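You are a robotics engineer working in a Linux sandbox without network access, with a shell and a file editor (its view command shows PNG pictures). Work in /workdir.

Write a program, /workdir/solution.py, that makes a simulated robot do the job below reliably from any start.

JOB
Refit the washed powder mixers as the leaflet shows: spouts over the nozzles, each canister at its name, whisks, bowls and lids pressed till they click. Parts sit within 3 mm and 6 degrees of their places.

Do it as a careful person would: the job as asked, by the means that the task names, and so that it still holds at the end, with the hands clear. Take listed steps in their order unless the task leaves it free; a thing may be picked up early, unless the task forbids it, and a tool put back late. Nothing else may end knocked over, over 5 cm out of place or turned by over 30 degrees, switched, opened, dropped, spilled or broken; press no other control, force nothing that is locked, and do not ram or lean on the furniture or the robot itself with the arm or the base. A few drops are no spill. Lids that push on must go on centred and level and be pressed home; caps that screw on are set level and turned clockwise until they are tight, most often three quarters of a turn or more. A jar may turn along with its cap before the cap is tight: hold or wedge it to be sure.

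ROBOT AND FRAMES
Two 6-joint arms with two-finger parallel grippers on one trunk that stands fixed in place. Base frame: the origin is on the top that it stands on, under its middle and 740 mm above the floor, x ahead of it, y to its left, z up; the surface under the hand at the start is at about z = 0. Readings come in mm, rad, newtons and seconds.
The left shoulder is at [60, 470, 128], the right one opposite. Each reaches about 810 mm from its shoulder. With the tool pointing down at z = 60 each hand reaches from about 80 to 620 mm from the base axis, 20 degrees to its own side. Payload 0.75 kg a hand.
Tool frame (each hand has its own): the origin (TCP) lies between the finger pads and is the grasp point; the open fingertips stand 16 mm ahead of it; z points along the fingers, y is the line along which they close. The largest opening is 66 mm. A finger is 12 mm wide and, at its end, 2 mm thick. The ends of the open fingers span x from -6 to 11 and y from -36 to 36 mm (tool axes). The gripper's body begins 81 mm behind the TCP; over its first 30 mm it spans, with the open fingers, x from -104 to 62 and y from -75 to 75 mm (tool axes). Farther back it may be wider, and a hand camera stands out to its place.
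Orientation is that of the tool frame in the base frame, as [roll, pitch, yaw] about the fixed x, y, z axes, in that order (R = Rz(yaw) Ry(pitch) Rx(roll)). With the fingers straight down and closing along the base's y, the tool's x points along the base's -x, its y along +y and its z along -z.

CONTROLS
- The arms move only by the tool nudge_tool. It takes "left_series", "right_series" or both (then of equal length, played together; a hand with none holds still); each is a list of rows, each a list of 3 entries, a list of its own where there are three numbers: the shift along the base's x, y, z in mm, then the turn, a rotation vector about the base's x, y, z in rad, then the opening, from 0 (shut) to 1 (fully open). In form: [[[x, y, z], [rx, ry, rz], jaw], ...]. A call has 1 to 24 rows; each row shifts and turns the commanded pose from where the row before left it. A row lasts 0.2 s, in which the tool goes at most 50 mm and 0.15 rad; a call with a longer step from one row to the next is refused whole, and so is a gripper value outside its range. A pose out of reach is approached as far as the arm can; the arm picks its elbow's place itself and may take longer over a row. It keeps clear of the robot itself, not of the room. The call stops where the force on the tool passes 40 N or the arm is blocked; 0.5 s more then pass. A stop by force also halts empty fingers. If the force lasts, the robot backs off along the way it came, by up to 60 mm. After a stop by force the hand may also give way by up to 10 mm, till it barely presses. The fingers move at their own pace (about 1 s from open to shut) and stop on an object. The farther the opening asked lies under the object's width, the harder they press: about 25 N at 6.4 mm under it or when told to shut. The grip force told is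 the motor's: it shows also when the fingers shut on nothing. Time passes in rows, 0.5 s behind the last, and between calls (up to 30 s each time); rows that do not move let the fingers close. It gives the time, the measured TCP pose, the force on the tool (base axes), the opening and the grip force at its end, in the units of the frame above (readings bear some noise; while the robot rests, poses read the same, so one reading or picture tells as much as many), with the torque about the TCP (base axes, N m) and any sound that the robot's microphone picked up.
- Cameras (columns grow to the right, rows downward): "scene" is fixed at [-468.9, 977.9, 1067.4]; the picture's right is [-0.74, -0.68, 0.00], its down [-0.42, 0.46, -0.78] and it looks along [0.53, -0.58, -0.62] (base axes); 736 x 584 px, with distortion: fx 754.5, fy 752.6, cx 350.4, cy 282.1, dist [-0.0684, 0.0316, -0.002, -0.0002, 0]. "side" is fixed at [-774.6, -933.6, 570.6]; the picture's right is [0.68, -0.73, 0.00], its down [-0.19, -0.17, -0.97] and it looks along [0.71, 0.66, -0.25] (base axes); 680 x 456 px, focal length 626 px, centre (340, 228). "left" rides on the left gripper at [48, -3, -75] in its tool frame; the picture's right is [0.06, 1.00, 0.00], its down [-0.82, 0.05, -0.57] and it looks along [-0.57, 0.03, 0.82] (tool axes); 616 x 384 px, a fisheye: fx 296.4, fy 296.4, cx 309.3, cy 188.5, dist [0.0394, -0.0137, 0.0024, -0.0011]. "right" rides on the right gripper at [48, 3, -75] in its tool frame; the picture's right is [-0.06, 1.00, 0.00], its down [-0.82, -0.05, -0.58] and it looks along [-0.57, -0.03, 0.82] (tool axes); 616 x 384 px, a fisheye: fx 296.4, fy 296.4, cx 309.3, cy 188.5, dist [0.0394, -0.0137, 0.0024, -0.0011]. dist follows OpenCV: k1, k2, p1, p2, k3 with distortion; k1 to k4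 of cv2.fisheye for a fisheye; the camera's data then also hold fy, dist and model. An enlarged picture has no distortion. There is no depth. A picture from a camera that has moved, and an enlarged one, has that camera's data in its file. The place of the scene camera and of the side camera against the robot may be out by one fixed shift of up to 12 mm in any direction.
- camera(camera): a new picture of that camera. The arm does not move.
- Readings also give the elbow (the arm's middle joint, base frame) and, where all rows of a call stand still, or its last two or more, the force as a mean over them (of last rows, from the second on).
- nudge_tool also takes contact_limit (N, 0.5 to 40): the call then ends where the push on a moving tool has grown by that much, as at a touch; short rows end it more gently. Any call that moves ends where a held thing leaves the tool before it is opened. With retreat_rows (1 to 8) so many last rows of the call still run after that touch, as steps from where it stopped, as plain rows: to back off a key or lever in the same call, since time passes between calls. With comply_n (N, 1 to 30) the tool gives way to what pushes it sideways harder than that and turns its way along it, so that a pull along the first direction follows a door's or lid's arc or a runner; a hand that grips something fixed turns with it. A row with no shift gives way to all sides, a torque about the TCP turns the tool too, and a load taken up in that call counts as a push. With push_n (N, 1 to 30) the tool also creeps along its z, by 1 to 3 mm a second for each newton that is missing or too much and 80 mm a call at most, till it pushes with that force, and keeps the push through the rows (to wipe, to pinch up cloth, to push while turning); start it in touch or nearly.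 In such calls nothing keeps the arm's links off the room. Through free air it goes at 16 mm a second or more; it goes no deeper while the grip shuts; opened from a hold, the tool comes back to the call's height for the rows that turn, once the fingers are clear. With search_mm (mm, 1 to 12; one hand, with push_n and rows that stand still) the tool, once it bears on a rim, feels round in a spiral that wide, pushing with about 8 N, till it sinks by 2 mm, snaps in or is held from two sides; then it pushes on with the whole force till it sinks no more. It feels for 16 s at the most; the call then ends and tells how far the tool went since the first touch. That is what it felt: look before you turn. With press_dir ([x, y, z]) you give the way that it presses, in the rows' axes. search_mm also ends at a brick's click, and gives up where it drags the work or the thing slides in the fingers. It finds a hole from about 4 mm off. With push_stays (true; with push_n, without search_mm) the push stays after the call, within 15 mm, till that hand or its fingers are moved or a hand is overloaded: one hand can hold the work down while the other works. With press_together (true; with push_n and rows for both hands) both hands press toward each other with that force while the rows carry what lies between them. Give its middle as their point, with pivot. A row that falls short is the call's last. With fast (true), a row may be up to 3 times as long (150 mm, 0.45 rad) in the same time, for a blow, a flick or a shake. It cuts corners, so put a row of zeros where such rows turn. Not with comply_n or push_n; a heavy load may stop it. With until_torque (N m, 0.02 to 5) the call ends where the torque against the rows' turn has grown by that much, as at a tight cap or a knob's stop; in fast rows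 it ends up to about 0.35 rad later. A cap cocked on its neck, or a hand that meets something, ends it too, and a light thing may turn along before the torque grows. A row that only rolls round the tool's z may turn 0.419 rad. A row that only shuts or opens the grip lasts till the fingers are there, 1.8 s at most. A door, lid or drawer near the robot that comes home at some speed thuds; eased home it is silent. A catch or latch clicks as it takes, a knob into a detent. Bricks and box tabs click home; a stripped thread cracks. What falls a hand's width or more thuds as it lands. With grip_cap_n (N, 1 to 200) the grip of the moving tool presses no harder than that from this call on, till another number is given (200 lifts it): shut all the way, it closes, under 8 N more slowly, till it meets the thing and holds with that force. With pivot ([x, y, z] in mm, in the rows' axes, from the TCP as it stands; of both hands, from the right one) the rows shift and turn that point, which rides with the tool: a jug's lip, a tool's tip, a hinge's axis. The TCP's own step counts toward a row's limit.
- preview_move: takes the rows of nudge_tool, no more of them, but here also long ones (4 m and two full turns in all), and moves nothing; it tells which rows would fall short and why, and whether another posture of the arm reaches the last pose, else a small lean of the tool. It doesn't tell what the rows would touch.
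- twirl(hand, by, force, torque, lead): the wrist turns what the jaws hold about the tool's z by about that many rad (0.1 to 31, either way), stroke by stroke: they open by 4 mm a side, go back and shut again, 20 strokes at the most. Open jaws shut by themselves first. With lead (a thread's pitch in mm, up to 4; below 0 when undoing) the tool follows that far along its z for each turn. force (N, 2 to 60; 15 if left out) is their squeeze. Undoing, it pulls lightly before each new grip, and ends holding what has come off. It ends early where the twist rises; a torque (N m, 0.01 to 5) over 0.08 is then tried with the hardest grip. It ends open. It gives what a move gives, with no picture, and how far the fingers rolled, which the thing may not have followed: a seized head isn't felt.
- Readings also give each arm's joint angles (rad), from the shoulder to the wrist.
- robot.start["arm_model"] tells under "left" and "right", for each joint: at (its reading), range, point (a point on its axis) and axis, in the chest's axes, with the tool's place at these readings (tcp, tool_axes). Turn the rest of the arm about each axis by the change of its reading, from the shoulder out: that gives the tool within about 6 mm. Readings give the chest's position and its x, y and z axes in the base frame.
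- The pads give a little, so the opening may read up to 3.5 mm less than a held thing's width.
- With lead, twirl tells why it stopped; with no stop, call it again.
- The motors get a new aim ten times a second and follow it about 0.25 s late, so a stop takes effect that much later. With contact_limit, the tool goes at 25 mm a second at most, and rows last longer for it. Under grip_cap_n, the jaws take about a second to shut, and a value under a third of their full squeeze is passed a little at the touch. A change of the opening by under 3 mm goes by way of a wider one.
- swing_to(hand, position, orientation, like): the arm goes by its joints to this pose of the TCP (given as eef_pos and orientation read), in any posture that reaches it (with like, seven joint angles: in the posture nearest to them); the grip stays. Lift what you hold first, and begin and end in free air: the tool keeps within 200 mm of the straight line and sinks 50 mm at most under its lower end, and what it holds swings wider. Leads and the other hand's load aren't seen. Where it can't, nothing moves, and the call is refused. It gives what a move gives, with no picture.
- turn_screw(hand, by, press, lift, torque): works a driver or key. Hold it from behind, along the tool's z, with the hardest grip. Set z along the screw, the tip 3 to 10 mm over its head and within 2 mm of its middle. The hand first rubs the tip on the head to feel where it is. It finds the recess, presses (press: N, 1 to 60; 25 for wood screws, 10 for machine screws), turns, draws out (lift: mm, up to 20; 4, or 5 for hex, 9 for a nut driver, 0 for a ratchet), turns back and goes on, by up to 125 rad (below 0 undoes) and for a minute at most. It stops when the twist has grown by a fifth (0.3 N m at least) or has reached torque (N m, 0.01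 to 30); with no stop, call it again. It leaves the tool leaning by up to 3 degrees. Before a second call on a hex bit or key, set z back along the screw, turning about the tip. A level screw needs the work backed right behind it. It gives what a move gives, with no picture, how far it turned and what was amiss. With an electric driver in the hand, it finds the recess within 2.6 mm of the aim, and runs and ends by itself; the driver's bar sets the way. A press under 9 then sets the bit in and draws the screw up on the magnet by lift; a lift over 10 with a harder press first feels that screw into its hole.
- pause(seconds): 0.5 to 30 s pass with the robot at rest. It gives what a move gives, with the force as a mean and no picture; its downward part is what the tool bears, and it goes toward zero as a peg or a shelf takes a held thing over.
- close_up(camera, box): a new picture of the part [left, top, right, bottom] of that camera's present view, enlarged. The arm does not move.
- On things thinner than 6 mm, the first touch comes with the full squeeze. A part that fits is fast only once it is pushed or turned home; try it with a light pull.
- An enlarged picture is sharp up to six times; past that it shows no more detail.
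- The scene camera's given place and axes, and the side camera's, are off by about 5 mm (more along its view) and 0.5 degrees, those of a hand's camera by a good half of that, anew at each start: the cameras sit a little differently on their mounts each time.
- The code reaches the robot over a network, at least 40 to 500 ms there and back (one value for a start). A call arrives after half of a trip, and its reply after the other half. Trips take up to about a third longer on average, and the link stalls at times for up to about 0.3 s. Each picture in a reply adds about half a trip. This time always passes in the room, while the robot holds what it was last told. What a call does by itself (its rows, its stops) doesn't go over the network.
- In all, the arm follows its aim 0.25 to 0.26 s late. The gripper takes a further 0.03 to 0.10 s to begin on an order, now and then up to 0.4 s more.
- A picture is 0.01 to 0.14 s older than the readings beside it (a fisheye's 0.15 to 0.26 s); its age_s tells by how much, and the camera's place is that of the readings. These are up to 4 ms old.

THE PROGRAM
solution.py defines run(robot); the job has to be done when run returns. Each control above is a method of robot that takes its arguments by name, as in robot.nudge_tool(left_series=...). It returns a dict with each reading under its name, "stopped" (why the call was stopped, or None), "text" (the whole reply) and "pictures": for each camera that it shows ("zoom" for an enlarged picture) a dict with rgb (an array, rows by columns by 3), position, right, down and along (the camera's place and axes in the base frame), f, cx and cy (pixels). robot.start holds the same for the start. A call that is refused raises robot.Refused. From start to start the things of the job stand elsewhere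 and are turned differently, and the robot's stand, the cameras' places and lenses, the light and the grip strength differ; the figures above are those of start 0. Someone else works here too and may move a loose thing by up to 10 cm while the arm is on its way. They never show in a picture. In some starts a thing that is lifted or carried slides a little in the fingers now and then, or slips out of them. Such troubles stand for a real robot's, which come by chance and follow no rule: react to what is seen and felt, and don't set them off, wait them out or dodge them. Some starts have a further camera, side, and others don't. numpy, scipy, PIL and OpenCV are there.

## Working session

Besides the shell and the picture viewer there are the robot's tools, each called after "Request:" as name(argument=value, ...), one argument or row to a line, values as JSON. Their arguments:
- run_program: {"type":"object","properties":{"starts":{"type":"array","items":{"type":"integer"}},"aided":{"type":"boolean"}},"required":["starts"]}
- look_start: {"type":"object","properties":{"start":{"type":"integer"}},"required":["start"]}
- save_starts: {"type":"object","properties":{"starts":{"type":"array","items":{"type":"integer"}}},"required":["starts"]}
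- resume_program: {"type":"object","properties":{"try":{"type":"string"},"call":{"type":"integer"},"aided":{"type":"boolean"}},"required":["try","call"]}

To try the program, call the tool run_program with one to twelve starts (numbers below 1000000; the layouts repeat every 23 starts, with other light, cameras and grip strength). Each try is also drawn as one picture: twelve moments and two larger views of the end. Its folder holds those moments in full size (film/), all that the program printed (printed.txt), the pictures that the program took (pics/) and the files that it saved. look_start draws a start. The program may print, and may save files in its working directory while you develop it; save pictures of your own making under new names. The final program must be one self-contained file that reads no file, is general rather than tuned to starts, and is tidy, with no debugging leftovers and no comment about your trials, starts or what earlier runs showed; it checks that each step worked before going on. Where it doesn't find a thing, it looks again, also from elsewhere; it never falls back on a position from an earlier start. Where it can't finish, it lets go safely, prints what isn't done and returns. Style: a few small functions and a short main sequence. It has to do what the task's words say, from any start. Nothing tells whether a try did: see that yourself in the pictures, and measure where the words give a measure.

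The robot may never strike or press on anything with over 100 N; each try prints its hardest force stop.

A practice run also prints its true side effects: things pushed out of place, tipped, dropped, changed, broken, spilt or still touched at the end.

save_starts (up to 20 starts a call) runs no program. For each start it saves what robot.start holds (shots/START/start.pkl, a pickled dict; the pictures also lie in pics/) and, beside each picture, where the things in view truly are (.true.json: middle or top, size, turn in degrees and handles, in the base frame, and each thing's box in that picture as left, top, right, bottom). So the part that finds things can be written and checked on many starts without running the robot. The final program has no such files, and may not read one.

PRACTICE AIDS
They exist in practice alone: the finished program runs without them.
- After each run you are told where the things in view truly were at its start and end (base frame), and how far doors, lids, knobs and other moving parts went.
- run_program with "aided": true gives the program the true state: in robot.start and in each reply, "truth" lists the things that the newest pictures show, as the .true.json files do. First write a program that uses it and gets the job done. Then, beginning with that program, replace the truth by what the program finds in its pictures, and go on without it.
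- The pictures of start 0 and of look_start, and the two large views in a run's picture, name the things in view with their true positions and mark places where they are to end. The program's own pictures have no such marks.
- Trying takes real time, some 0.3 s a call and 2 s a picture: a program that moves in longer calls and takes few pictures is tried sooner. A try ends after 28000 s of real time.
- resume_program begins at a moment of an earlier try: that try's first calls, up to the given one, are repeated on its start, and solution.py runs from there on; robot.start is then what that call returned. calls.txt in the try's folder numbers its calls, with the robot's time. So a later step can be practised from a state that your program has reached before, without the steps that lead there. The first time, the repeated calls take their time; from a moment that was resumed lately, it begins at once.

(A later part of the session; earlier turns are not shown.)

Request:
run_program(
  starts=[140,141,142,143,144,145,146,147,148,149,150,151],
)

```text
start 140: the program ran to its end; ended at 878 s after 381 calls; force stops 0; side effects: none; picture: runs/031_start140/film.png
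truly, at the start (base frame, mm): bowl seal middle [119.0, 31.0, 5.0], turned 50.0 degrees; drink nozzle middle [202.0, -65.0, 17.0], turned -50.0 degrees; steam trap middle [583.0, 99.0, 10.0], turned -92.0 degrees; matcha canister middle [263.0, -412.0, 50.0], turned -56.0 degrees; bowl seal middle [227.0, 317.0, 5.0], turned -112.0 degrees; drink nozzle middle [149.0, -200.0, 25.0], turned -99.0 degrees; steam trap middle [222.0, 411.0, 10.0], turned -175.0 degrees; cocoa canister middle [376.0, 432.0, 50.0], turned 59.0 degrees; whisk wheel middle [121.0, -64.0, 13.0], turned -37.0 degrees; mixer bowl middle [382.0, -111.0, 31.0], turned -11.0 degrees; canister lid middle [540.0, -137.0, 14.0], turned -9.0 degrees; whisk wheel middle [59.0, 306.0, 13.0], turned -174.0 degrees; mixer bowl middle [274.0, -158.0, 31.0], turned -131.0 degrees; canister lid middle [370.0, 246.0, 14.0], turned -2.0 degrees; nozzle stand middle [153.0, -174.0, 11.0], turned -99.0 degrees
truly, at the end (base frame, mm): bowl seal middle [265.0, -5.0, 60.0], turned 122.0 degrees; drink nozzle middle [212.0, 105.0, 31.0], turned 71.0 degrees; steam trap middle [266.0, -5.0, 119.0], turned -100.0 degrees; matcha canister middle [340.0, 106.0, 190.0], turned -90.0 degrees; bowl seal middle [265.0, 105.0, 60.0], turned -101.0 degrees; drink nozzle middle [213.0, -5.0, 31.0], turned 13.0 degrees; steam trap middle [265.0, 106.0, 119.0], turned -162.0 degrees; cocoa canister middle [340.0, -4.0, 190.0], turned -90.0 degrees; whisk wheel middle [265.0, -5.0, 78.0], turned -117.0 degrees; mixer bowl middle [251.0, 105.0, 86.0], turned -91.0 degrees; canister lid middle [366.0, -4.0, 247.0], turned 90.0 degrees; whisk wheel middle [265.0, 105.0, 78.0], turned 112.0 degrees; mixer bowl middle [251.0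, -5.0, 86.0], turned -90.0 degrees; canister lid middle [366.0, 106.0, 247.0], turned 90.0 degrees; mixer leaflet middle [622.0, 420.0, 133.0], turned -91.0 degrees

start 141: the program ran to its end; ended at 1174 s after 485 calls; force stops 0; side effects: none; picture: runs/031_start141/film.png
truly, at the start (base frame, mm): bowl seal middle [100.0, -110.0, 5.0], turned 89.0 degrees; drink nozzle middle [101.0, -108.0, 14.0], turned -14.0 degrees; steam trap middle [548.0, 5.0, 10.0], turned 177.0 degrees; matcha canister middle [326.0, -449.0, 50.0], turned 116.0 degrees; bowl seal middle [245.0, 328.0, 5.0], turned -108.0 degrees; drink nozzle middle [84.0, -221.0, 17.0], turned -133.0 degrees; steam trap middle [201.0, 130.0, 10.0], turned 133.0 degrees; cocoa canister middle [419.0, 393.0, 50.0], turned -117.0 degrees; whisk wheel middle [234.0, -64.0, 13.0], turned 120.0 degrees; mixer bowl middle [364.0, -189.0, 31.0], turned 105.0 degrees; canister lid middle [554.0, -229.0, 14.0], turned -11.0 degrees; whisk wheel middle [265.0, 420.0, 13.0], turned -54.0 degrees; mixer bowl middle [371.0, -320.0, 31.0], turned -76.0 degrees; canister lid middle [443.0, 225.0, 14.0], turned 159.0 degrees; nozzle stand middle [255.0, -215.0, 11.0], turned -90.0 degrees
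truly, at the end (base frame, mm): bowl seal middle [315.0, -55.0, 60.0], turned 11.0 degrees; drink nozzle middle [264.0, 55.0, 31.0], turned -36.0 degrees; steam trap middle [315.0, -54.0, 119.0], turned -168.0 degrees; matcha canister middle [391.0, 56.0, 190.0], turned -90.0 degrees; bowl seal middle [315.0, 55.0, 60.0], turned -80.0 degrees; drink nozzle middle [263.0, -56.0, 31.0], turned -40.0 degrees; steam trap middle [315.0, 56.0, 119.0], turned -177.0 degrees; cocoa canister middle [391.0, -55.0, 190.0], turned -90.0 degrees; whisk wheel middle [315.0, -55.0, 78.0], turned 90.0 degrees; mixer bowl middle [301.0, 55.0, 86.0], turned -90.0 degrees; canister lid middle [418.0, -55.0, 247.0], turned -90.0 degrees; whisk wheel middle [316.0, 55.0, 79.0], turned -47.0 degrees; mixer bowl middle [301.0, -55.0, 86.0], turned -90.0 degrees; canister lid middle [417.0, 55.0, 247.0], turned -90.0 degrees; nozzle stand middle [255.0, -215.0, 11.0], turned -90.0 degrees
Trying again: the whisk is not where it was

start 142: the program ran to its end; ended at 1194 s after 480 calls; force stops 0; side effects: none; picture: runs/031_start142/film.png
truly, at the start (base frame, mm): bowl seal middle [229.0, 270.0, 5.0], turned 104.0 degrees; drink nozzle middle [243.0, -238.0, 17.0], turned 56.0 degrees; steam trap middle [20.0, 135.0, 10.0], turned 95.0 degrees; matcha canister middle [461.0, -353.0, 50.0], turned -142.0 degrees; bowl seal middle [359.0, 192.0, 5.0], turned -161.0 degrees; drink nozzle middle [117.0, -135.0, 25.0], turned 119.0 degrees; steam trap middle [347.0, 271.0, 10.0], turned -99.0 degrees; cocoa canister middle [215.0, 475.0, 50.0], turned 178.0 degrees; whisk wheel middle [155.0, 49.0, 13.0], turned 48.0 degrees; mixer bowl middle [298.0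, -91.0, 31.0], turned -103.0 degrees; canister lid middle [557.0, -113.0, 14.0], turned -48.0 degrees; whisk wheel middle [400.0, 389.0, 13.0], turned 142.0 degrees; mixer bowl middle [359.0, -206.0, 31.0], turned -104.0 degrees; canister lid middle [462.0, 240.0, 14.0], turned 175.0 degrees; nozzle stand middle [101.0, -97.0, 11.0], turned -87.0 degrees
truly, at the end (base frame, mm): bowl seal middle [265.0, 105.0, 60.0], turned 146.0 degrees; drink nozzle middle [213.0, -5.0, 31.0], turned -180.0 degrees; steam trap middle [266.0, -5.0, 119.0], turned 24.0 degrees; matcha canister middle [340.0, 105.0, 190.0], turned -90.0 degrees; bowl seal middle [265.0, -5.0, 60.0], turned -41.0 degrees; drink nozzle middle [213.0, 105.0, 31.0], turned -151.0 degrees; steam trap middle [265.0, 105.0, 119.0], turned -84.0 degrees; cocoa canister middle [340.0, -5.0, 190.0], turned -90.0 degrees; whisk wheel middle [266.0, -5.0, 79.0], turned -40.0 degrees; mixer bowl middle [251.0, 105.0, 86.0], turned -90.0 degrees; canister lid middle [366.0, -5.0, 247.0], turned -90.0 degrees; whisk wheel middle [266.0, 105.0, 79.0], turned 149.0 degrees; mixer bowl middle [251.0, -5.0, 86.0], turned -90.0 degrees; canister lid middle [367.0, 105.0, 247.0], turned -90.0 degrees; mixer leaflet middle [626.0, 393.0, 133.0], turned -89.0 degrees
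Trying again: the bowl is not where it was

start 143: the program ran to its end; ended at 1066 s after 458 calls; force stops 0; side effects: none; picture: runs/031_start143/film.png
truly, at the start (base frame, mm): bowl seal middle [318.0, 231.0, 5.0], turned 41.0 degrees; drink nozzle middle [198.0, -115.0, 17.0], turned -137.0 degrees; steam trap middle [408.0, 214.0, 10.0], turned -113.0 degrees; matcha canister middle [362.0, -488.0, 50.0], turned -164.0 degrees; bowl seal middle [495.0, 343.0, 5.0], turned -144.0 degrees; drink nozzle middle [66.0, -88.0, 17.0], turned -29.0 degrees; steam trap middle [579.0, -44.0, 10.0], turned 169.0 degrees; cocoa canister middle [448.0, 465.0, 50.0], turned 113.0 degrees; whisk wheel middle [192.0, 68.0, 13.0], turned 3.0 degrees; mixer bowl middle [369.0, -192.0, 31.0], turned -76.0 degrees; canister lid middle [583.0, -154.0, 14.0], turned -170.0 degrees; whisk wheel middle [186.0, 135.0, 13.0], turned 142.0 degrees; mixer bowl middle [357.0, -303.0, 31.0], turned -72.0 degrees; canister lid middle [510.0, 146.0, 14.0], turned -160.0 degrees; nozzle stand middle [255.0, -215.0, 11.0], turned -90.0 degrees
truly, at the end (base frame, mm): bowl seal middle [315.0, -54.0, 60.0], turned -125.0 degrees; drink nozzle middle [264.0, -55.0, 31.0], turned -28.0 degrees; steam trap middle [315.0, 55.0, 119.0], turned -92.0 degrees; matcha canister middle [391.0, 56.0, 190.0], turned -90.0 degrees; bowl seal middle [315.0, 56.0, 60.0], turned -124.0 degrees; drink nozzle middle [262.0, 55.0, 31.0], turned -111.0 degrees; steam trap middle [315.0, -55.0, 119.0], turned 62.0 degrees; cocoa canister middle [391.0, -55.0, 190.0], turned -90.0 degrees; whisk wheel middle [315.0, -55.0, 79.0], turned -78.0 degrees; mixer bowl middle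 [301.0, 55.0, 86.0], turned -89.0 degrees; canister lid middle [417.0, -55.0, 247.0], turned 90.0 degrees; whisk wheel middle [316.0, 55.0, 79.0], turned -154.0 degrees; mixer bowl middle [301.0, -55.0, 86.0], turned -90.0 degrees; canister lid middle [417.0, 56.0, 247.0], turned -89.0 degrees; nozzle stand middle [255.0, -215.0, 11.0], turned -90.0 degrees

start 144: the program ran to its end; ended at 1008 s after 441 calls; force stops 0; side effects: none; picture: runs/031_start144/film.png
truly, at the start (base frame, mm): bowl seal middle [217.0, 39.0, 5.0], turned 93.0 degrees; drink nozzle middle [120.0, -138.0, 17.0], turned -43.0 degrees; steam trap middle [548.0, 103.0, 10.0], turned -172.0 degrees; matcha canister middle [351.0, -394.0, 50.0], turned -96.0 degrees; bowl seal middle [284.0, 232.0, 5.0], turned -94.0 degrees; drink nozzle middle [107.0, -182.0, 17.0], turned -7.0 degrees; steam trap middle [507.0, 379.0, 10.0], turned 107.0 degrees; cocoa canister middle [237.0, 495.0, 50.0], turned 3.0 degrees; whisk wheel middle [359.0, 260.0, 13.0], turned 108.0 degrees; mixer bowl middle [355.0, -140.0, 31.0], turned 104.0 degrees; canister lid middle [552.0, -37.0, 14.0], turned -15.0 degrees; whisk wheel middle [188.0, 104.0, 13.0], turned -99.0 degrees; mixer bowl middle [327.0, -270.0, 31.0], turned -83.0 degrees; canister lid middle [373.0, 380.0, 14.0], turned -91.0 degrees; nozzle stand middle [255.0, -165.0, 11.0], turned -90.0 degrees
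truly, at the end (base frame, mm): bowl seal middle [315.0, -5.0, 60.0], turned 98.0 degrees; drink nozzle middle [263.0, 104.0, 31.0], turned 37.0 degrees; steam trap middle [315.0, -5.0, 119.0], turned -150.0 degrees; matcha canister middle [390.0, 105.0, 190.0], turned -90.0 degrees; bowl seal middle [315.0, 105.0, 60.0], turned -56.0 degrees; drink nozzle middle [263.0, -4.0, 31.0], turned 102.0 degrees; steam trap middle [315.0, 106.0, 119.0], turned 99.0 degrees; cocoa canister middle [390.0, -5.0, 190.0], turned -90.0 degrees; whisk wheel middle [315.0, 105.0, 79.0], turned 144.0 degrees; mixer bowl middle [301.0, 105.0, 86.0], turned -90.0 degrees; canister lid middle [416.0, -5.0, 247.0], turned -90.0 degrees; whisk wheel middle [316.0, -5.0, 79.0], turned -175.0 degrees; mixer bowl middle [301.0, -5.0, 86.0], turned -90.0 degrees; canister lid middle [416.0, 105.0, 247.0], turned 90.0 degrees; mixer leaflet middle [680.0, 410.0, 133.0], turned -92.0 degrees

start 145: the program ran to its end; ended at 1221 s after 447 calls; force stops 0; side effects: none; picture: runs/031_start145/film.png
truly, at the start (base frame, mm): bowl seal middle [126.0, 87.0, 5.0], turned -163.0 degrees; drink nozzle middle [117.0, -87.0, 25.0], turned 17.0 degrees; steam trap middle [158.0, 192.0, 10.0], turned 92.0 degrees; matcha canister middle [367.0, -354.0, 50.0], turned -89.0 degrees; bowl seal middle [362.0, 226.0, 5.0], turned 129.0 degrees; drink nozzle middle [111.0, -214.0, 17.0], turned -95.0 degrees; steam trap middle [253.0, 225.0, 10.0], turned 45.0 degrees; cocoa canister middle [421.0, 425.0, 50.0], turned 123.0 degrees; whisk wheel middle [535.0, 18.0, 13.0], turned 159.0 degrees; mixer bowl middle [262.0, -132.0, 31.0], turned -94.0 degrees; canister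 lid middle [546.0, -111.0, 14.0], turned 142.0 degrees; whisk wheel middle [218.0, 435.0, 13.0], turned 109.0 degrees; mixer bowl middle [333.0, -241.0, 31.0], turned -112.0 degrees; canister lid middle [474.0, 194.0, 14.0], turned -171.0 degrees; nozzle stand middle [111.0, -86.0, 11.0], turned -59.0 degrees
truly, at the end (base frame, mm): bowl seal middle [265.0, -4.0, 60.0], turned 122.0 degrees; drink nozzle middle [212.0, 105.0, 31.0], turned 97.0 degrees; steam trap middle [265.0, -4.0, 119.0], turned 9.0 degrees; matcha canister middle [341.0, 105.0, 190.0], turned -90.0 degrees; bowl seal middle [264.0, 105.0, 60.0], turned -66.0 degrees; drink nozzle middle [213.0, -5.0, 31.0], turned 99.0 degrees; steam trap middle [265.0, 104.0, 119.0], turned 45.0 degrees; cocoa canister middle [340.0, -6.0, 190.0], turned -90.0 degrees; whisk wheel middle [266.0, -5.0, 79.0], turned -157.0 degrees; mixer bowl middle [251.0, 105.0, 86.0], turned -90.0 degrees; canister lid middle [366.0, -6.0, 247.0], turned 90.0 degrees; whisk wheel middle [265.0, 105.0, 78.0], turned -28.0 degrees; mixer bowl middle [251.0, -5.0, 86.0], turned -90.0 degrees; canister lid middle [367.0, 105.0, 247.0], turned -90.0 degrees; mixer leaflet middle [638.0, 414.0, 133.0], turned -90.0 degrees
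Trying again: the nozzle is not where it was

start 146: the program ran to its end; ended at 1425 s after 546 calls; force stops 0; side effects: none; picture: runs/031_start146/film.png
truly, at the start (base frame, mm): bowl seal middle [335.0, 375.0, 5.0], turned 35.0 degrees; drink nozzle middle [201.0, -85.0, 17.0], turned -171.0 degrees; steam trap middle [204.0, 80.0, 10.0], turned -175.0 degrees; matcha canister middle [394.0, -412.0, 50.0], turned 74.0 degrees; bowl seal middle [578.0, 67.0, 5.0], turned -177.0 degrees; drink nozzle middle [125.0, -209.0, 17.0], turned -148.0 degrees; steam trap middle [465.0, 383.0, 10.0], turned 3.0 degrees; cocoa canister middle [333.0, 456.0, 50.0], turned -92.0 degrees; whisk wheel middle [295.0, 165.0, 13.0], turned -164.0 degrees; mixer bowl middle [359.0, -174.0, 31.0], turned 179.0 degrees; canister lid middle [590.0, -43.0, 14.0], turned 34.0 degrees; whisk wheel middle [362.0, 228.0, 13.0], turned 137.0 degrees; mixer bowl middle [403.0, -301.0, 31.0], turned -96.0 degrees; canister lid middle [505.0, 239.0, 14.0], turned -1.0 degrees; nozzle stand middle [255.0, -215.0, 11.0], turned -90.0 degrees
truly, at the end (base frame, mm): bowl seal middle [315.0, 55.0, 60.0], turned -32.0 degrees; drink nozzle middle [262.0, 54.0, 31.0], turned -111.0 degrees; steam trap middle [315.0, -54.0, 119.0], turned 88.0 degrees; matcha canister middle [390.0, 56.0, 190.0], turned -90.0 degrees; bowl seal middle [315.0, -54.0, 60.0], turned 35.0 degrees; drink nozzle middle [263.0, -55.0, 31.0], turned -40.0 degrees; steam trap middle [315.0, 55.0, 119.0], turned -3.0 degrees; cocoa canister middle [390.0, -55.0, 190.0], turned -90.0 degrees; whisk wheel middle [315.0, -55.0, 79.0], turned -157.0 degrees; mixer bowl middle [301.0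, 55.0, 86.0], turned -90.0 degrees; canister lid middle [416.0, -55.0, 247.0], turned -90.0 degrees; whisk wheel middle [314.0, 56.0, 79.0], turned 164.0 degrees; mixer bowl middle [301.0, -55.0, 86.0], turned -89.0 degrees; canister lid middle [416.0, 56.0, 247.0], turned 90.0 degrees; nozzle stand middle [255.0, -215.0, 11.0], turned -90.0 degrees
Trying again: the bowl is not where it was
Trying again: the lid did not come up

start 147: the program ran to its end; ended at 1146 s after 464 calls; force stops 0; side effects: none; picture: runs/031_start147/film.png
truly, at the start (base frame, mm): bowl seal middle [144.0, 3.0, 5.0], turned -55.0 degrees; drink nozzle middle [186.0, -130.0, 25.0], turned 134.0 degrees; steam trap middle [622.0, -28.0, 10.0], turned -144.0 degrees; matcha canister middle [276.0, -463.0, 50.0], turned 96.0 degrees; bowl seal middle [224.0, 75.0, 5.0], turned -152.0 degrees; drink nozzle middle [216.0, -312.0, 17.0], turned 43.0 degrees; steam trap middle [353.0, 200.0, 10.0], turned -35.0 degrees; cocoa canister middle [377.0, 387.0, 50.0], turned -108.0 degrees; whisk wheel middle [228.0, -54.0, 13.0], turned 77.0 degrees; mixer bowl middle [350.0, -190.0, 31.0], turned -84.0 degrees; canister lid middle [529.0, -263.0, 14.0], turned -100.0 degrees; whisk wheel middle [220.0, 322.0, 13.0], turned 122.0 degrees; mixer bowl middle [319.0, -287.0, 31.0], turned -78.0 degrees; canister lid middle [514.0, 217.0, 14.0], turned 8.0 degrees; nozzle stand middle [165.0, -166.0, 11.0], turned -85.0 degrees; mixer leaflet middle [679.0, 330.0, 133.0], turned -87.0 degrees
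truly, at the end (base frame, mm): bowl seal middle [315.0, -55.0, 60.0], turned -146.0 degrees; drink nozzle middle [263.0, 56.0, 31.0], turned 73.0 degrees; steam trap middle [316.0, -55.0, 119.0], turned -165.0 degrees; matcha canister middle [391.0, 55.0, 190.0], turned -90.0 degrees; bowl seal middle [315.0, 55.0, 60.0], turned -111.0 degrees; drink nozzle middle [263.0, -55.0, 31.0], turned -180.0 degrees; steam trap middle [316.0, 55.0, 119.0], turned -8.0 degrees; cocoa canister middle [391.0, -56.0, 190.0], turned -90.0 degrees; whisk wheel middle [315.0, -55.0, 78.0], turned 64.0 degrees; mixer bowl middle [301.0, 55.0, 86.0], turned -90.0 degrees; canister lid middle [417.0, -56.0, 247.0], turned -90.0 degrees; whisk wheel middle [315.0, 55.0, 78.0], turned -171.0 degrees; mixer bowl middle [301.0, -55.0, 86.0], turned -90.0 degrees; canister lid middle [417.0, 55.0, 247.0], turned 91.0 degrees
Trying again: the matcha canister is not where it was

start 148: the program ran to its end; ended at 1119 s after 459 calls; force stops 0; side effects: none; picture: runs/031_start148/film.png
truly, at the start (base frame, mm): bowl seal middle [113.0, -6.0, 5.0], turned -138.0 degrees; drink nozzle middle [195.0, -176.0, 17.0], turned 46.0 degrees; steam trap middle [190.0, 374.0, 10.0], turned 71.0 degrees; matcha canister middle [309.0, -500.0, 50.0], turned 62.0 degrees; bowl seal middle [360.0, 157.0, 5.0], turned 90.0 degrees; drink nozzle middle [248.0, -246.0, 17.0], turned -139.0 degrees; steam trap middle [440.0, 248.0, 10.0], turned -87.0 degrees; cocoa canister middle [187.0, 245.0, 50.0], turned -58.0 degrees; whisk wheel middle [124.0, -132.0, 13.0], turned 52.0 degrees; mixer bowl middle [338.0, -239.0, 31.0], turned -90.0 degrees; canister lid middle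 [589.0, -166.0, 14.0], turned -77.0 degrees; whisk wheel middle [488.0, 341.0, 13.0], turned -8.0 degrees; mixer bowl middle [337.0, -337.0, 31.0], turned -94.0 degrees; canister lid middle [466.0, 142.0, 14.0], turned -3.0 degrees; nozzle stand middle [205.0, -265.0, 11.0], turned -90.0 degrees; mixer leaflet middle [629.0, 295.0, 133.0], turned -90.0 degrees
truly, at the end (base frame, mm): bowl seal middle [265.0, -105.0, 60.0], turned 80.0 degrees; drink nozzle middle [213.0, 5.0, 31.0], turned 161.0 degrees; steam trap middle [265.0, 6.0, 119.0], turned -48.0 degrees; matcha canister middle [341.0, 5.0, 190.0], turned -90.0 degrees; bowl seal middle [265.0, 5.0, 60.0], turned 147.0 degrees; drink nozzle middle [213.0, -105.0, 31.0], turned 17.0 degrees; steam trap middle [264.0, -105.0, 119.0], turned -5.0 degrees; cocoa canister middle [341.0, -104.0, 190.0], turned -90.0 degrees; whisk wheel middle [266.0, -105.0, 79.0], turned -33.0 degrees; mixer bowl middle [251.0, 5.0, 86.0], turned -90.0 degrees; canister lid middle [367.0, -104.0, 247.0], turned -90.0 degrees; whisk wheel middle [266.0, 5.0, 79.0], turned 12.0 degrees; mixer bowl middle [251.0, -105.0, 86.0], turned -90.0 degrees; canister lid middle [367.0, 5.0, 247.0], turned -89.0 degrees; nozzle stand middle [205.0, -265.0, 11.0], turned -90.0 degrees; mixer leaflet middle [629.0, 295.0, 133.0], turned -90.0 degrees
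Trying again: the lid is not where it was

start 149: the program ran to its end; ended at 1099 s after 465 calls; force stops 0; side effects: none; picture: runs/031_start149/film.png
truly, at the start (base frame, mm): bowl seal middle [194.0, 10.0, 5.0], turned -2.0 degrees; drink nozzle middle [142.0, -196.0, 17.0], turned -90.0 degrees; steam trap middle [330.0, 203.0, 10.0], turned 112.0 degrees; matcha canister middle [294.0, -445.0, 50.0], turned -145.0 degrees; bowl seal middle [179.0, 84.0, 5.0], turned 106.0 degrees; drink nozzle middle [266.0, -265.0, 25.0], turned -17.0 degrees; steam trap middle [504.0, 372.0, 10.0], turned 177.0 degrees; cocoa canister middle [307.0, 426.0, 50.0], turned -23.0 degrees; whisk wheel middle [169.0, -85.0, 13.0], turned 9.0 degrees; mixer bowl middle [375.0, -157.0, 31.0], turned -157.0 degrees; canister lid middle [609.0, -144.0, 14.0], turned 89.0 degrees; whisk wheel middle [419.0, 322.0, 13.0], turned -137.0 degrees; mixer bowl middle [388.0, -296.0, 31.0], turned -115.0 degrees; canister lid middle [501.0, 214.0, 14.0], turned -6.0 degrees; nozzle stand middle [264.0, -216.0, 11.0], turned -83.0 degrees; mixer leaflet middle [682.0, 328.0, 133.0], turned -90.0 degrees
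truly, at the end (base frame, mm): bowl seal middle [315.0, -55.0, 60.0], turned -53.0 degrees; drink nozzle middle [263.0, 55.0, 31.0], turned -165.0 degrees; steam trap middle [315.0, -55.0, 119.0], turned 103.0 degrees; matcha canister middle [391.0, 55.0, 190.0], turned -90.0 degrees; bowl seal middle [315.0, 55.0, 60.0], turned 124.0 degrees; drink nozzle middle [264.0, -55.0, 31.0], turned 118.0 degrees; steam trap middle [315.0, 55.0, 119.0], turned 178.0 degrees; cocoa canister middle [391.0, -54.0, 190.0], turned -90.0 degrees; whisk wheel middle [316.0, -55.0, 79.0], turned -67.0 degrees; mixer bowl middle [301.0, 55.0, 86.0], turned -90.0 degrees; canister lid middle [418.0, -54.0, 247.0], turned 90.0 degrees; whisk wheel middle [316.0, 55.0, 79.0], turned -119.0 degrees; mixer bowl middle [301.0, -55.0, 86.0], turned -90.0 degrees; canister lid middle [417.0, 55.0, 247.0], turned 90.0 degrees; nozzle stand middle [264.0, -217.0, 11.0], turned -83.0 degrees
Trying again: the seal is not where it was

start 150: the program ran to its end; ended at 1137 s after 458 calls; force stops 0; side effects: none; picture: runs/031_start150/film.png
truly, at the start (base frame, mm): bowl seal middle [229.0, 73.0, 5.0], turned -113.0 degrees; drink nozzle middle [203.0, -83.0, 17.0], turned -169.0 degrees; steam trap middle [199.0, -13.0, 10.0], turned 31.0 degrees; matcha canister middle [282.0, -362.0, 50.0], turned 125.0 degrees; bowl seal middle [118.0, 234.0, 5.0], turned 49.0 degrees; drink nozzle middle [125.0, -163.0, 17.0], turned 165.0 degrees; steam trap middle [212.0, 436.0, 10.0], turned -172.0 degrees; cocoa canister middle [362.0, 497.0, 50.0], turned 113.0 degrees; whisk wheel middle [158.0, 142.0, 13.0], turned 147.0 degrees; mixer bowl middle [408.0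, -131.0, 31.0], turned -54.0 degrees; canister lid middle [544.0, -232.0, 14.0], turned -161.0 degrees; whisk wheel middle [440.0, 217.0, 13.0], turned 157.0 degrees; mixer bowl middle [365.0, -233.0, 31.0], turned -84.0 degrees; canister lid middle [519.0, 293.0, 14.0], turned 6.0 degrees; nozzle stand middle [255.0, -165.0, 11.0], turned -90.0 degrees
truly, at the end (base frame, mm): bowl seal middle [315.0, -5.0, 60.0], turned -123.0 degrees; drink nozzle middle [262.0, -5.0, 31.0], turned -100.0 degrees; steam trap middle [314.0, -5.0, 119.0], turned 19.0 degrees; matcha canister middle [390.0, 105.0, 190.0], turned -90.0 degrees; bowl seal middle [315.0, 105.0, 60.0], turned 121.0 degrees; drink nozzle middle [262.0, 106.0, 31.0], turned -110.0 degrees; steam trap middle [315.0, 106.0, 119.0], turned -177.0 degrees; cocoa canister middle [390.0, -5.0, 190.0], turned -90.0 degrees; whisk wheel middle [315.0, -5.0, 79.0], turned -135.0 degrees; mixer bowl middle [301.0, 105.0, 86.0], turned -90.0 degrees; canister lid middle [416.0, -5.0, 247.0], turned 91.0 degrees; whisk wheel middle [315.0, 105.0, 78.0], turned -54.0 degrees; mixer bowl middle [301.0, -5.0, 86.0], turned -90.0 degrees; canister lid middle [416.0, 105.0, 247.0], turned 90.0 degrees; mixer leaflet middle [683.0, 412.0, 133.0], turned -90.0 degrees
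Trying again: the nozzle is not where it was

start 151: the program ran to its end; ended at 1204 s after 443 calls; force stops 0; side effects: none; picture: runs/031_start151/film.png
truly, at the start (base frame, mm): bowl seal middle [118.0, -143.0, 5.0], turned 119.0 degrees; drink nozzle middle [244.0, -173.0, 25.0], turned 85.0 degrees; steam trap middle [202.0, 495.0, 10.0], turned 145.0 degrees; matcha canister middle [452.0, -312.0, 50.0], turned 0.0 degrees; bowl seal middle [121.0, 111.0, 5.0], turned 3.0 degrees; drink nozzle middle [219.0, -92.0, 17.0], turned 162.0 degrees; steam trap middle [262.0, 258.0, 10.0], turned -96.0 degrees; cocoa canister middle [297.0, 373.0, 50.0], turned 82.0 degrees; whisk wheel middle [185.0, 119.0, 13.0], turned 115.0 degrees; mixer bowl middle [342.0, -113.0, 31.0], turned 65.0 degrees; canister lid middle [542.0, -50.0, 14.0], turned 92.0 degrees; whisk wheel middle [45.0, 334.0, 13.0], turned 108.0 degrees; mixer bowl middle [347.0, -214.0, 31.0], turned -100.0 degrees; canister lid middle [447.0, 308.0, 14.0], turned 13.0 degrees; nozzle stand middle [237.0, -178.0, 11.0], turned -88.0 degrees
truly, at the end (base frame, mm): bowl seal middle [265.0, -5.0, 60.0], turned 33.0 degrees; drink nozzle middle [212.0, -6.0, 31.0], turned -146.0 degrees; steam trap middle [265.0, 105.0, 119.0], turned 126.0 degrees; matcha canister middle [340.0, 105.0, 190.0], turned -90.0 degrees; bowl seal middle [265.0, 105.0, 60.0], turned 65.0 degrees; drink nozzle middle [213.0, 104.0, 31.0], turned -147.0 degrees; steam trap middle [264.0, -5.0, 119.0], turned -82.0 degrees; cocoa canister middle [341.0, -5.0, 190.0], turned -90.0 degrees; whisk wheel middle [265.0, -4.0, 79.0], turned 157.0 degrees; mixer bowl middle [251.0,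 105.0, 86.0], turned -90.0 degrees; canister lid middle [368.0, -5.0, 247.0], turned 90.0 degrees; whisk wheel middle [266.0, 105.0, 79.0], turned -126.0 degrees; mixer bowl middle [251.0, -5.0, 86.0], turned -90.0 degrees; canister lid middle [366.0, 105.0, 247.0], turned 90.0 degrees; mixer leaflet middle [627.0, 320.0, 133.0], turned -93.0 degrees; nozzle stand middle [237.0, -178.0, 11.0], turned -88.0 degrees
```

```bash
cd /workdir; ls runs/031_start140 runs/031_start140/film | head -40; head -c 1200 runs/031_start140/calls.txt; echo; grep -c -i "snap" runs/031_start1*/calls.txt; grep -il "pop\|thud" runs/031_start1*/calls.txt
```

```text
runs/031_start140:
calls.txt
film
film.png
pics
printed.txt
solution.py

runs/031_start140/film:
00_0s.png
01_27s.png
02_63s.png
03_119s.png
04_150s.png
05_218s.png
06_274s.png
07_382s.png
08_474s.png
09_590s.png
10_814s.png
11_878s.png
1 3.2 s nudge_tool
2 6.8 s nudge_tool
3 6.9 s close_up
4 7.5 s camera
5 13.0 s nudge_tool
6 13.1 s camera
7 18.3 s nudge_tool
8 18.4 s camera
9 21.1 s nudge_tool
10 21.2 s camera
11 26.8 s nudge_tool
12 28.6 s nudge_tool
13 28.7 s camera
14 32.1 s nudge_tool
15 32.2 s camera
16 37.7 s nudge_tool
17 39.7 s nudge_tool
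18 39.8 s camera
19 43.7 s nudge_tool
20 47.3 s nudge_tool
21 47.4 s close_up
22 48.0 s camera
23 51.0 s nudge_tool
24 51.1 s camera
25 56.3 s nudge_tool
26 56.4 s camera
27 59.3 s nudge_tool
28 59.4 s camera
29 62.6 s nudge_tool
30 62.7 s camera
31 68.4 s nudge_tool
32 70.4 s nudge_tool
33 70.7 s camera
34 76.3 s nudge_tool
35 78.3 s nudge_tool
36 78.3 s camera
37 112.0 s nudge_tool
38 115.4 s nudge_tool
39 115.5 s close_up
40 119.1 s nudge_tool
41 121.3 s nudge_tool
42 121.4 s close_up
43 124.5 s nudge_tool
44 127.9 s nudge_tool
45 131.1 s nudge_tool
46 131.2 s close_up
47 135.2 s nudge_tool
48 135.3 s camera
49 138.4 s nudge_tool
50 140.6 s nudge_tool
51 142.8 s nudge_tool
52 142.8 s camera
53 146.0 s nudge_tool
54 148.4 s nudge_tool
55 150.4 s nudge_tool
56 151.7 s nudge_tool
57 155.3 s nudge_tool
58 155.4 s close_up
59 159.8 s nudge_tool
60 159.9 s close_up
61 163.
runs/031_start140/calls.txt:0
runs/031_start141/calls.txt:0
runs/031_start142/calls.txt:0
runs/031_start143/calls.txt:0
runs/031_start144/calls.txt:0
runs/031_start145/calls.txt:0
runs/031_start146/calls.txt:0
runs/031_start147/calls.txt:0
runs/031_start148/calls.txt:0
runs/031_start149/calls.txt:0
runs/031_start150/calls.txt:0
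runs/031_start151/calls.txt:0
```

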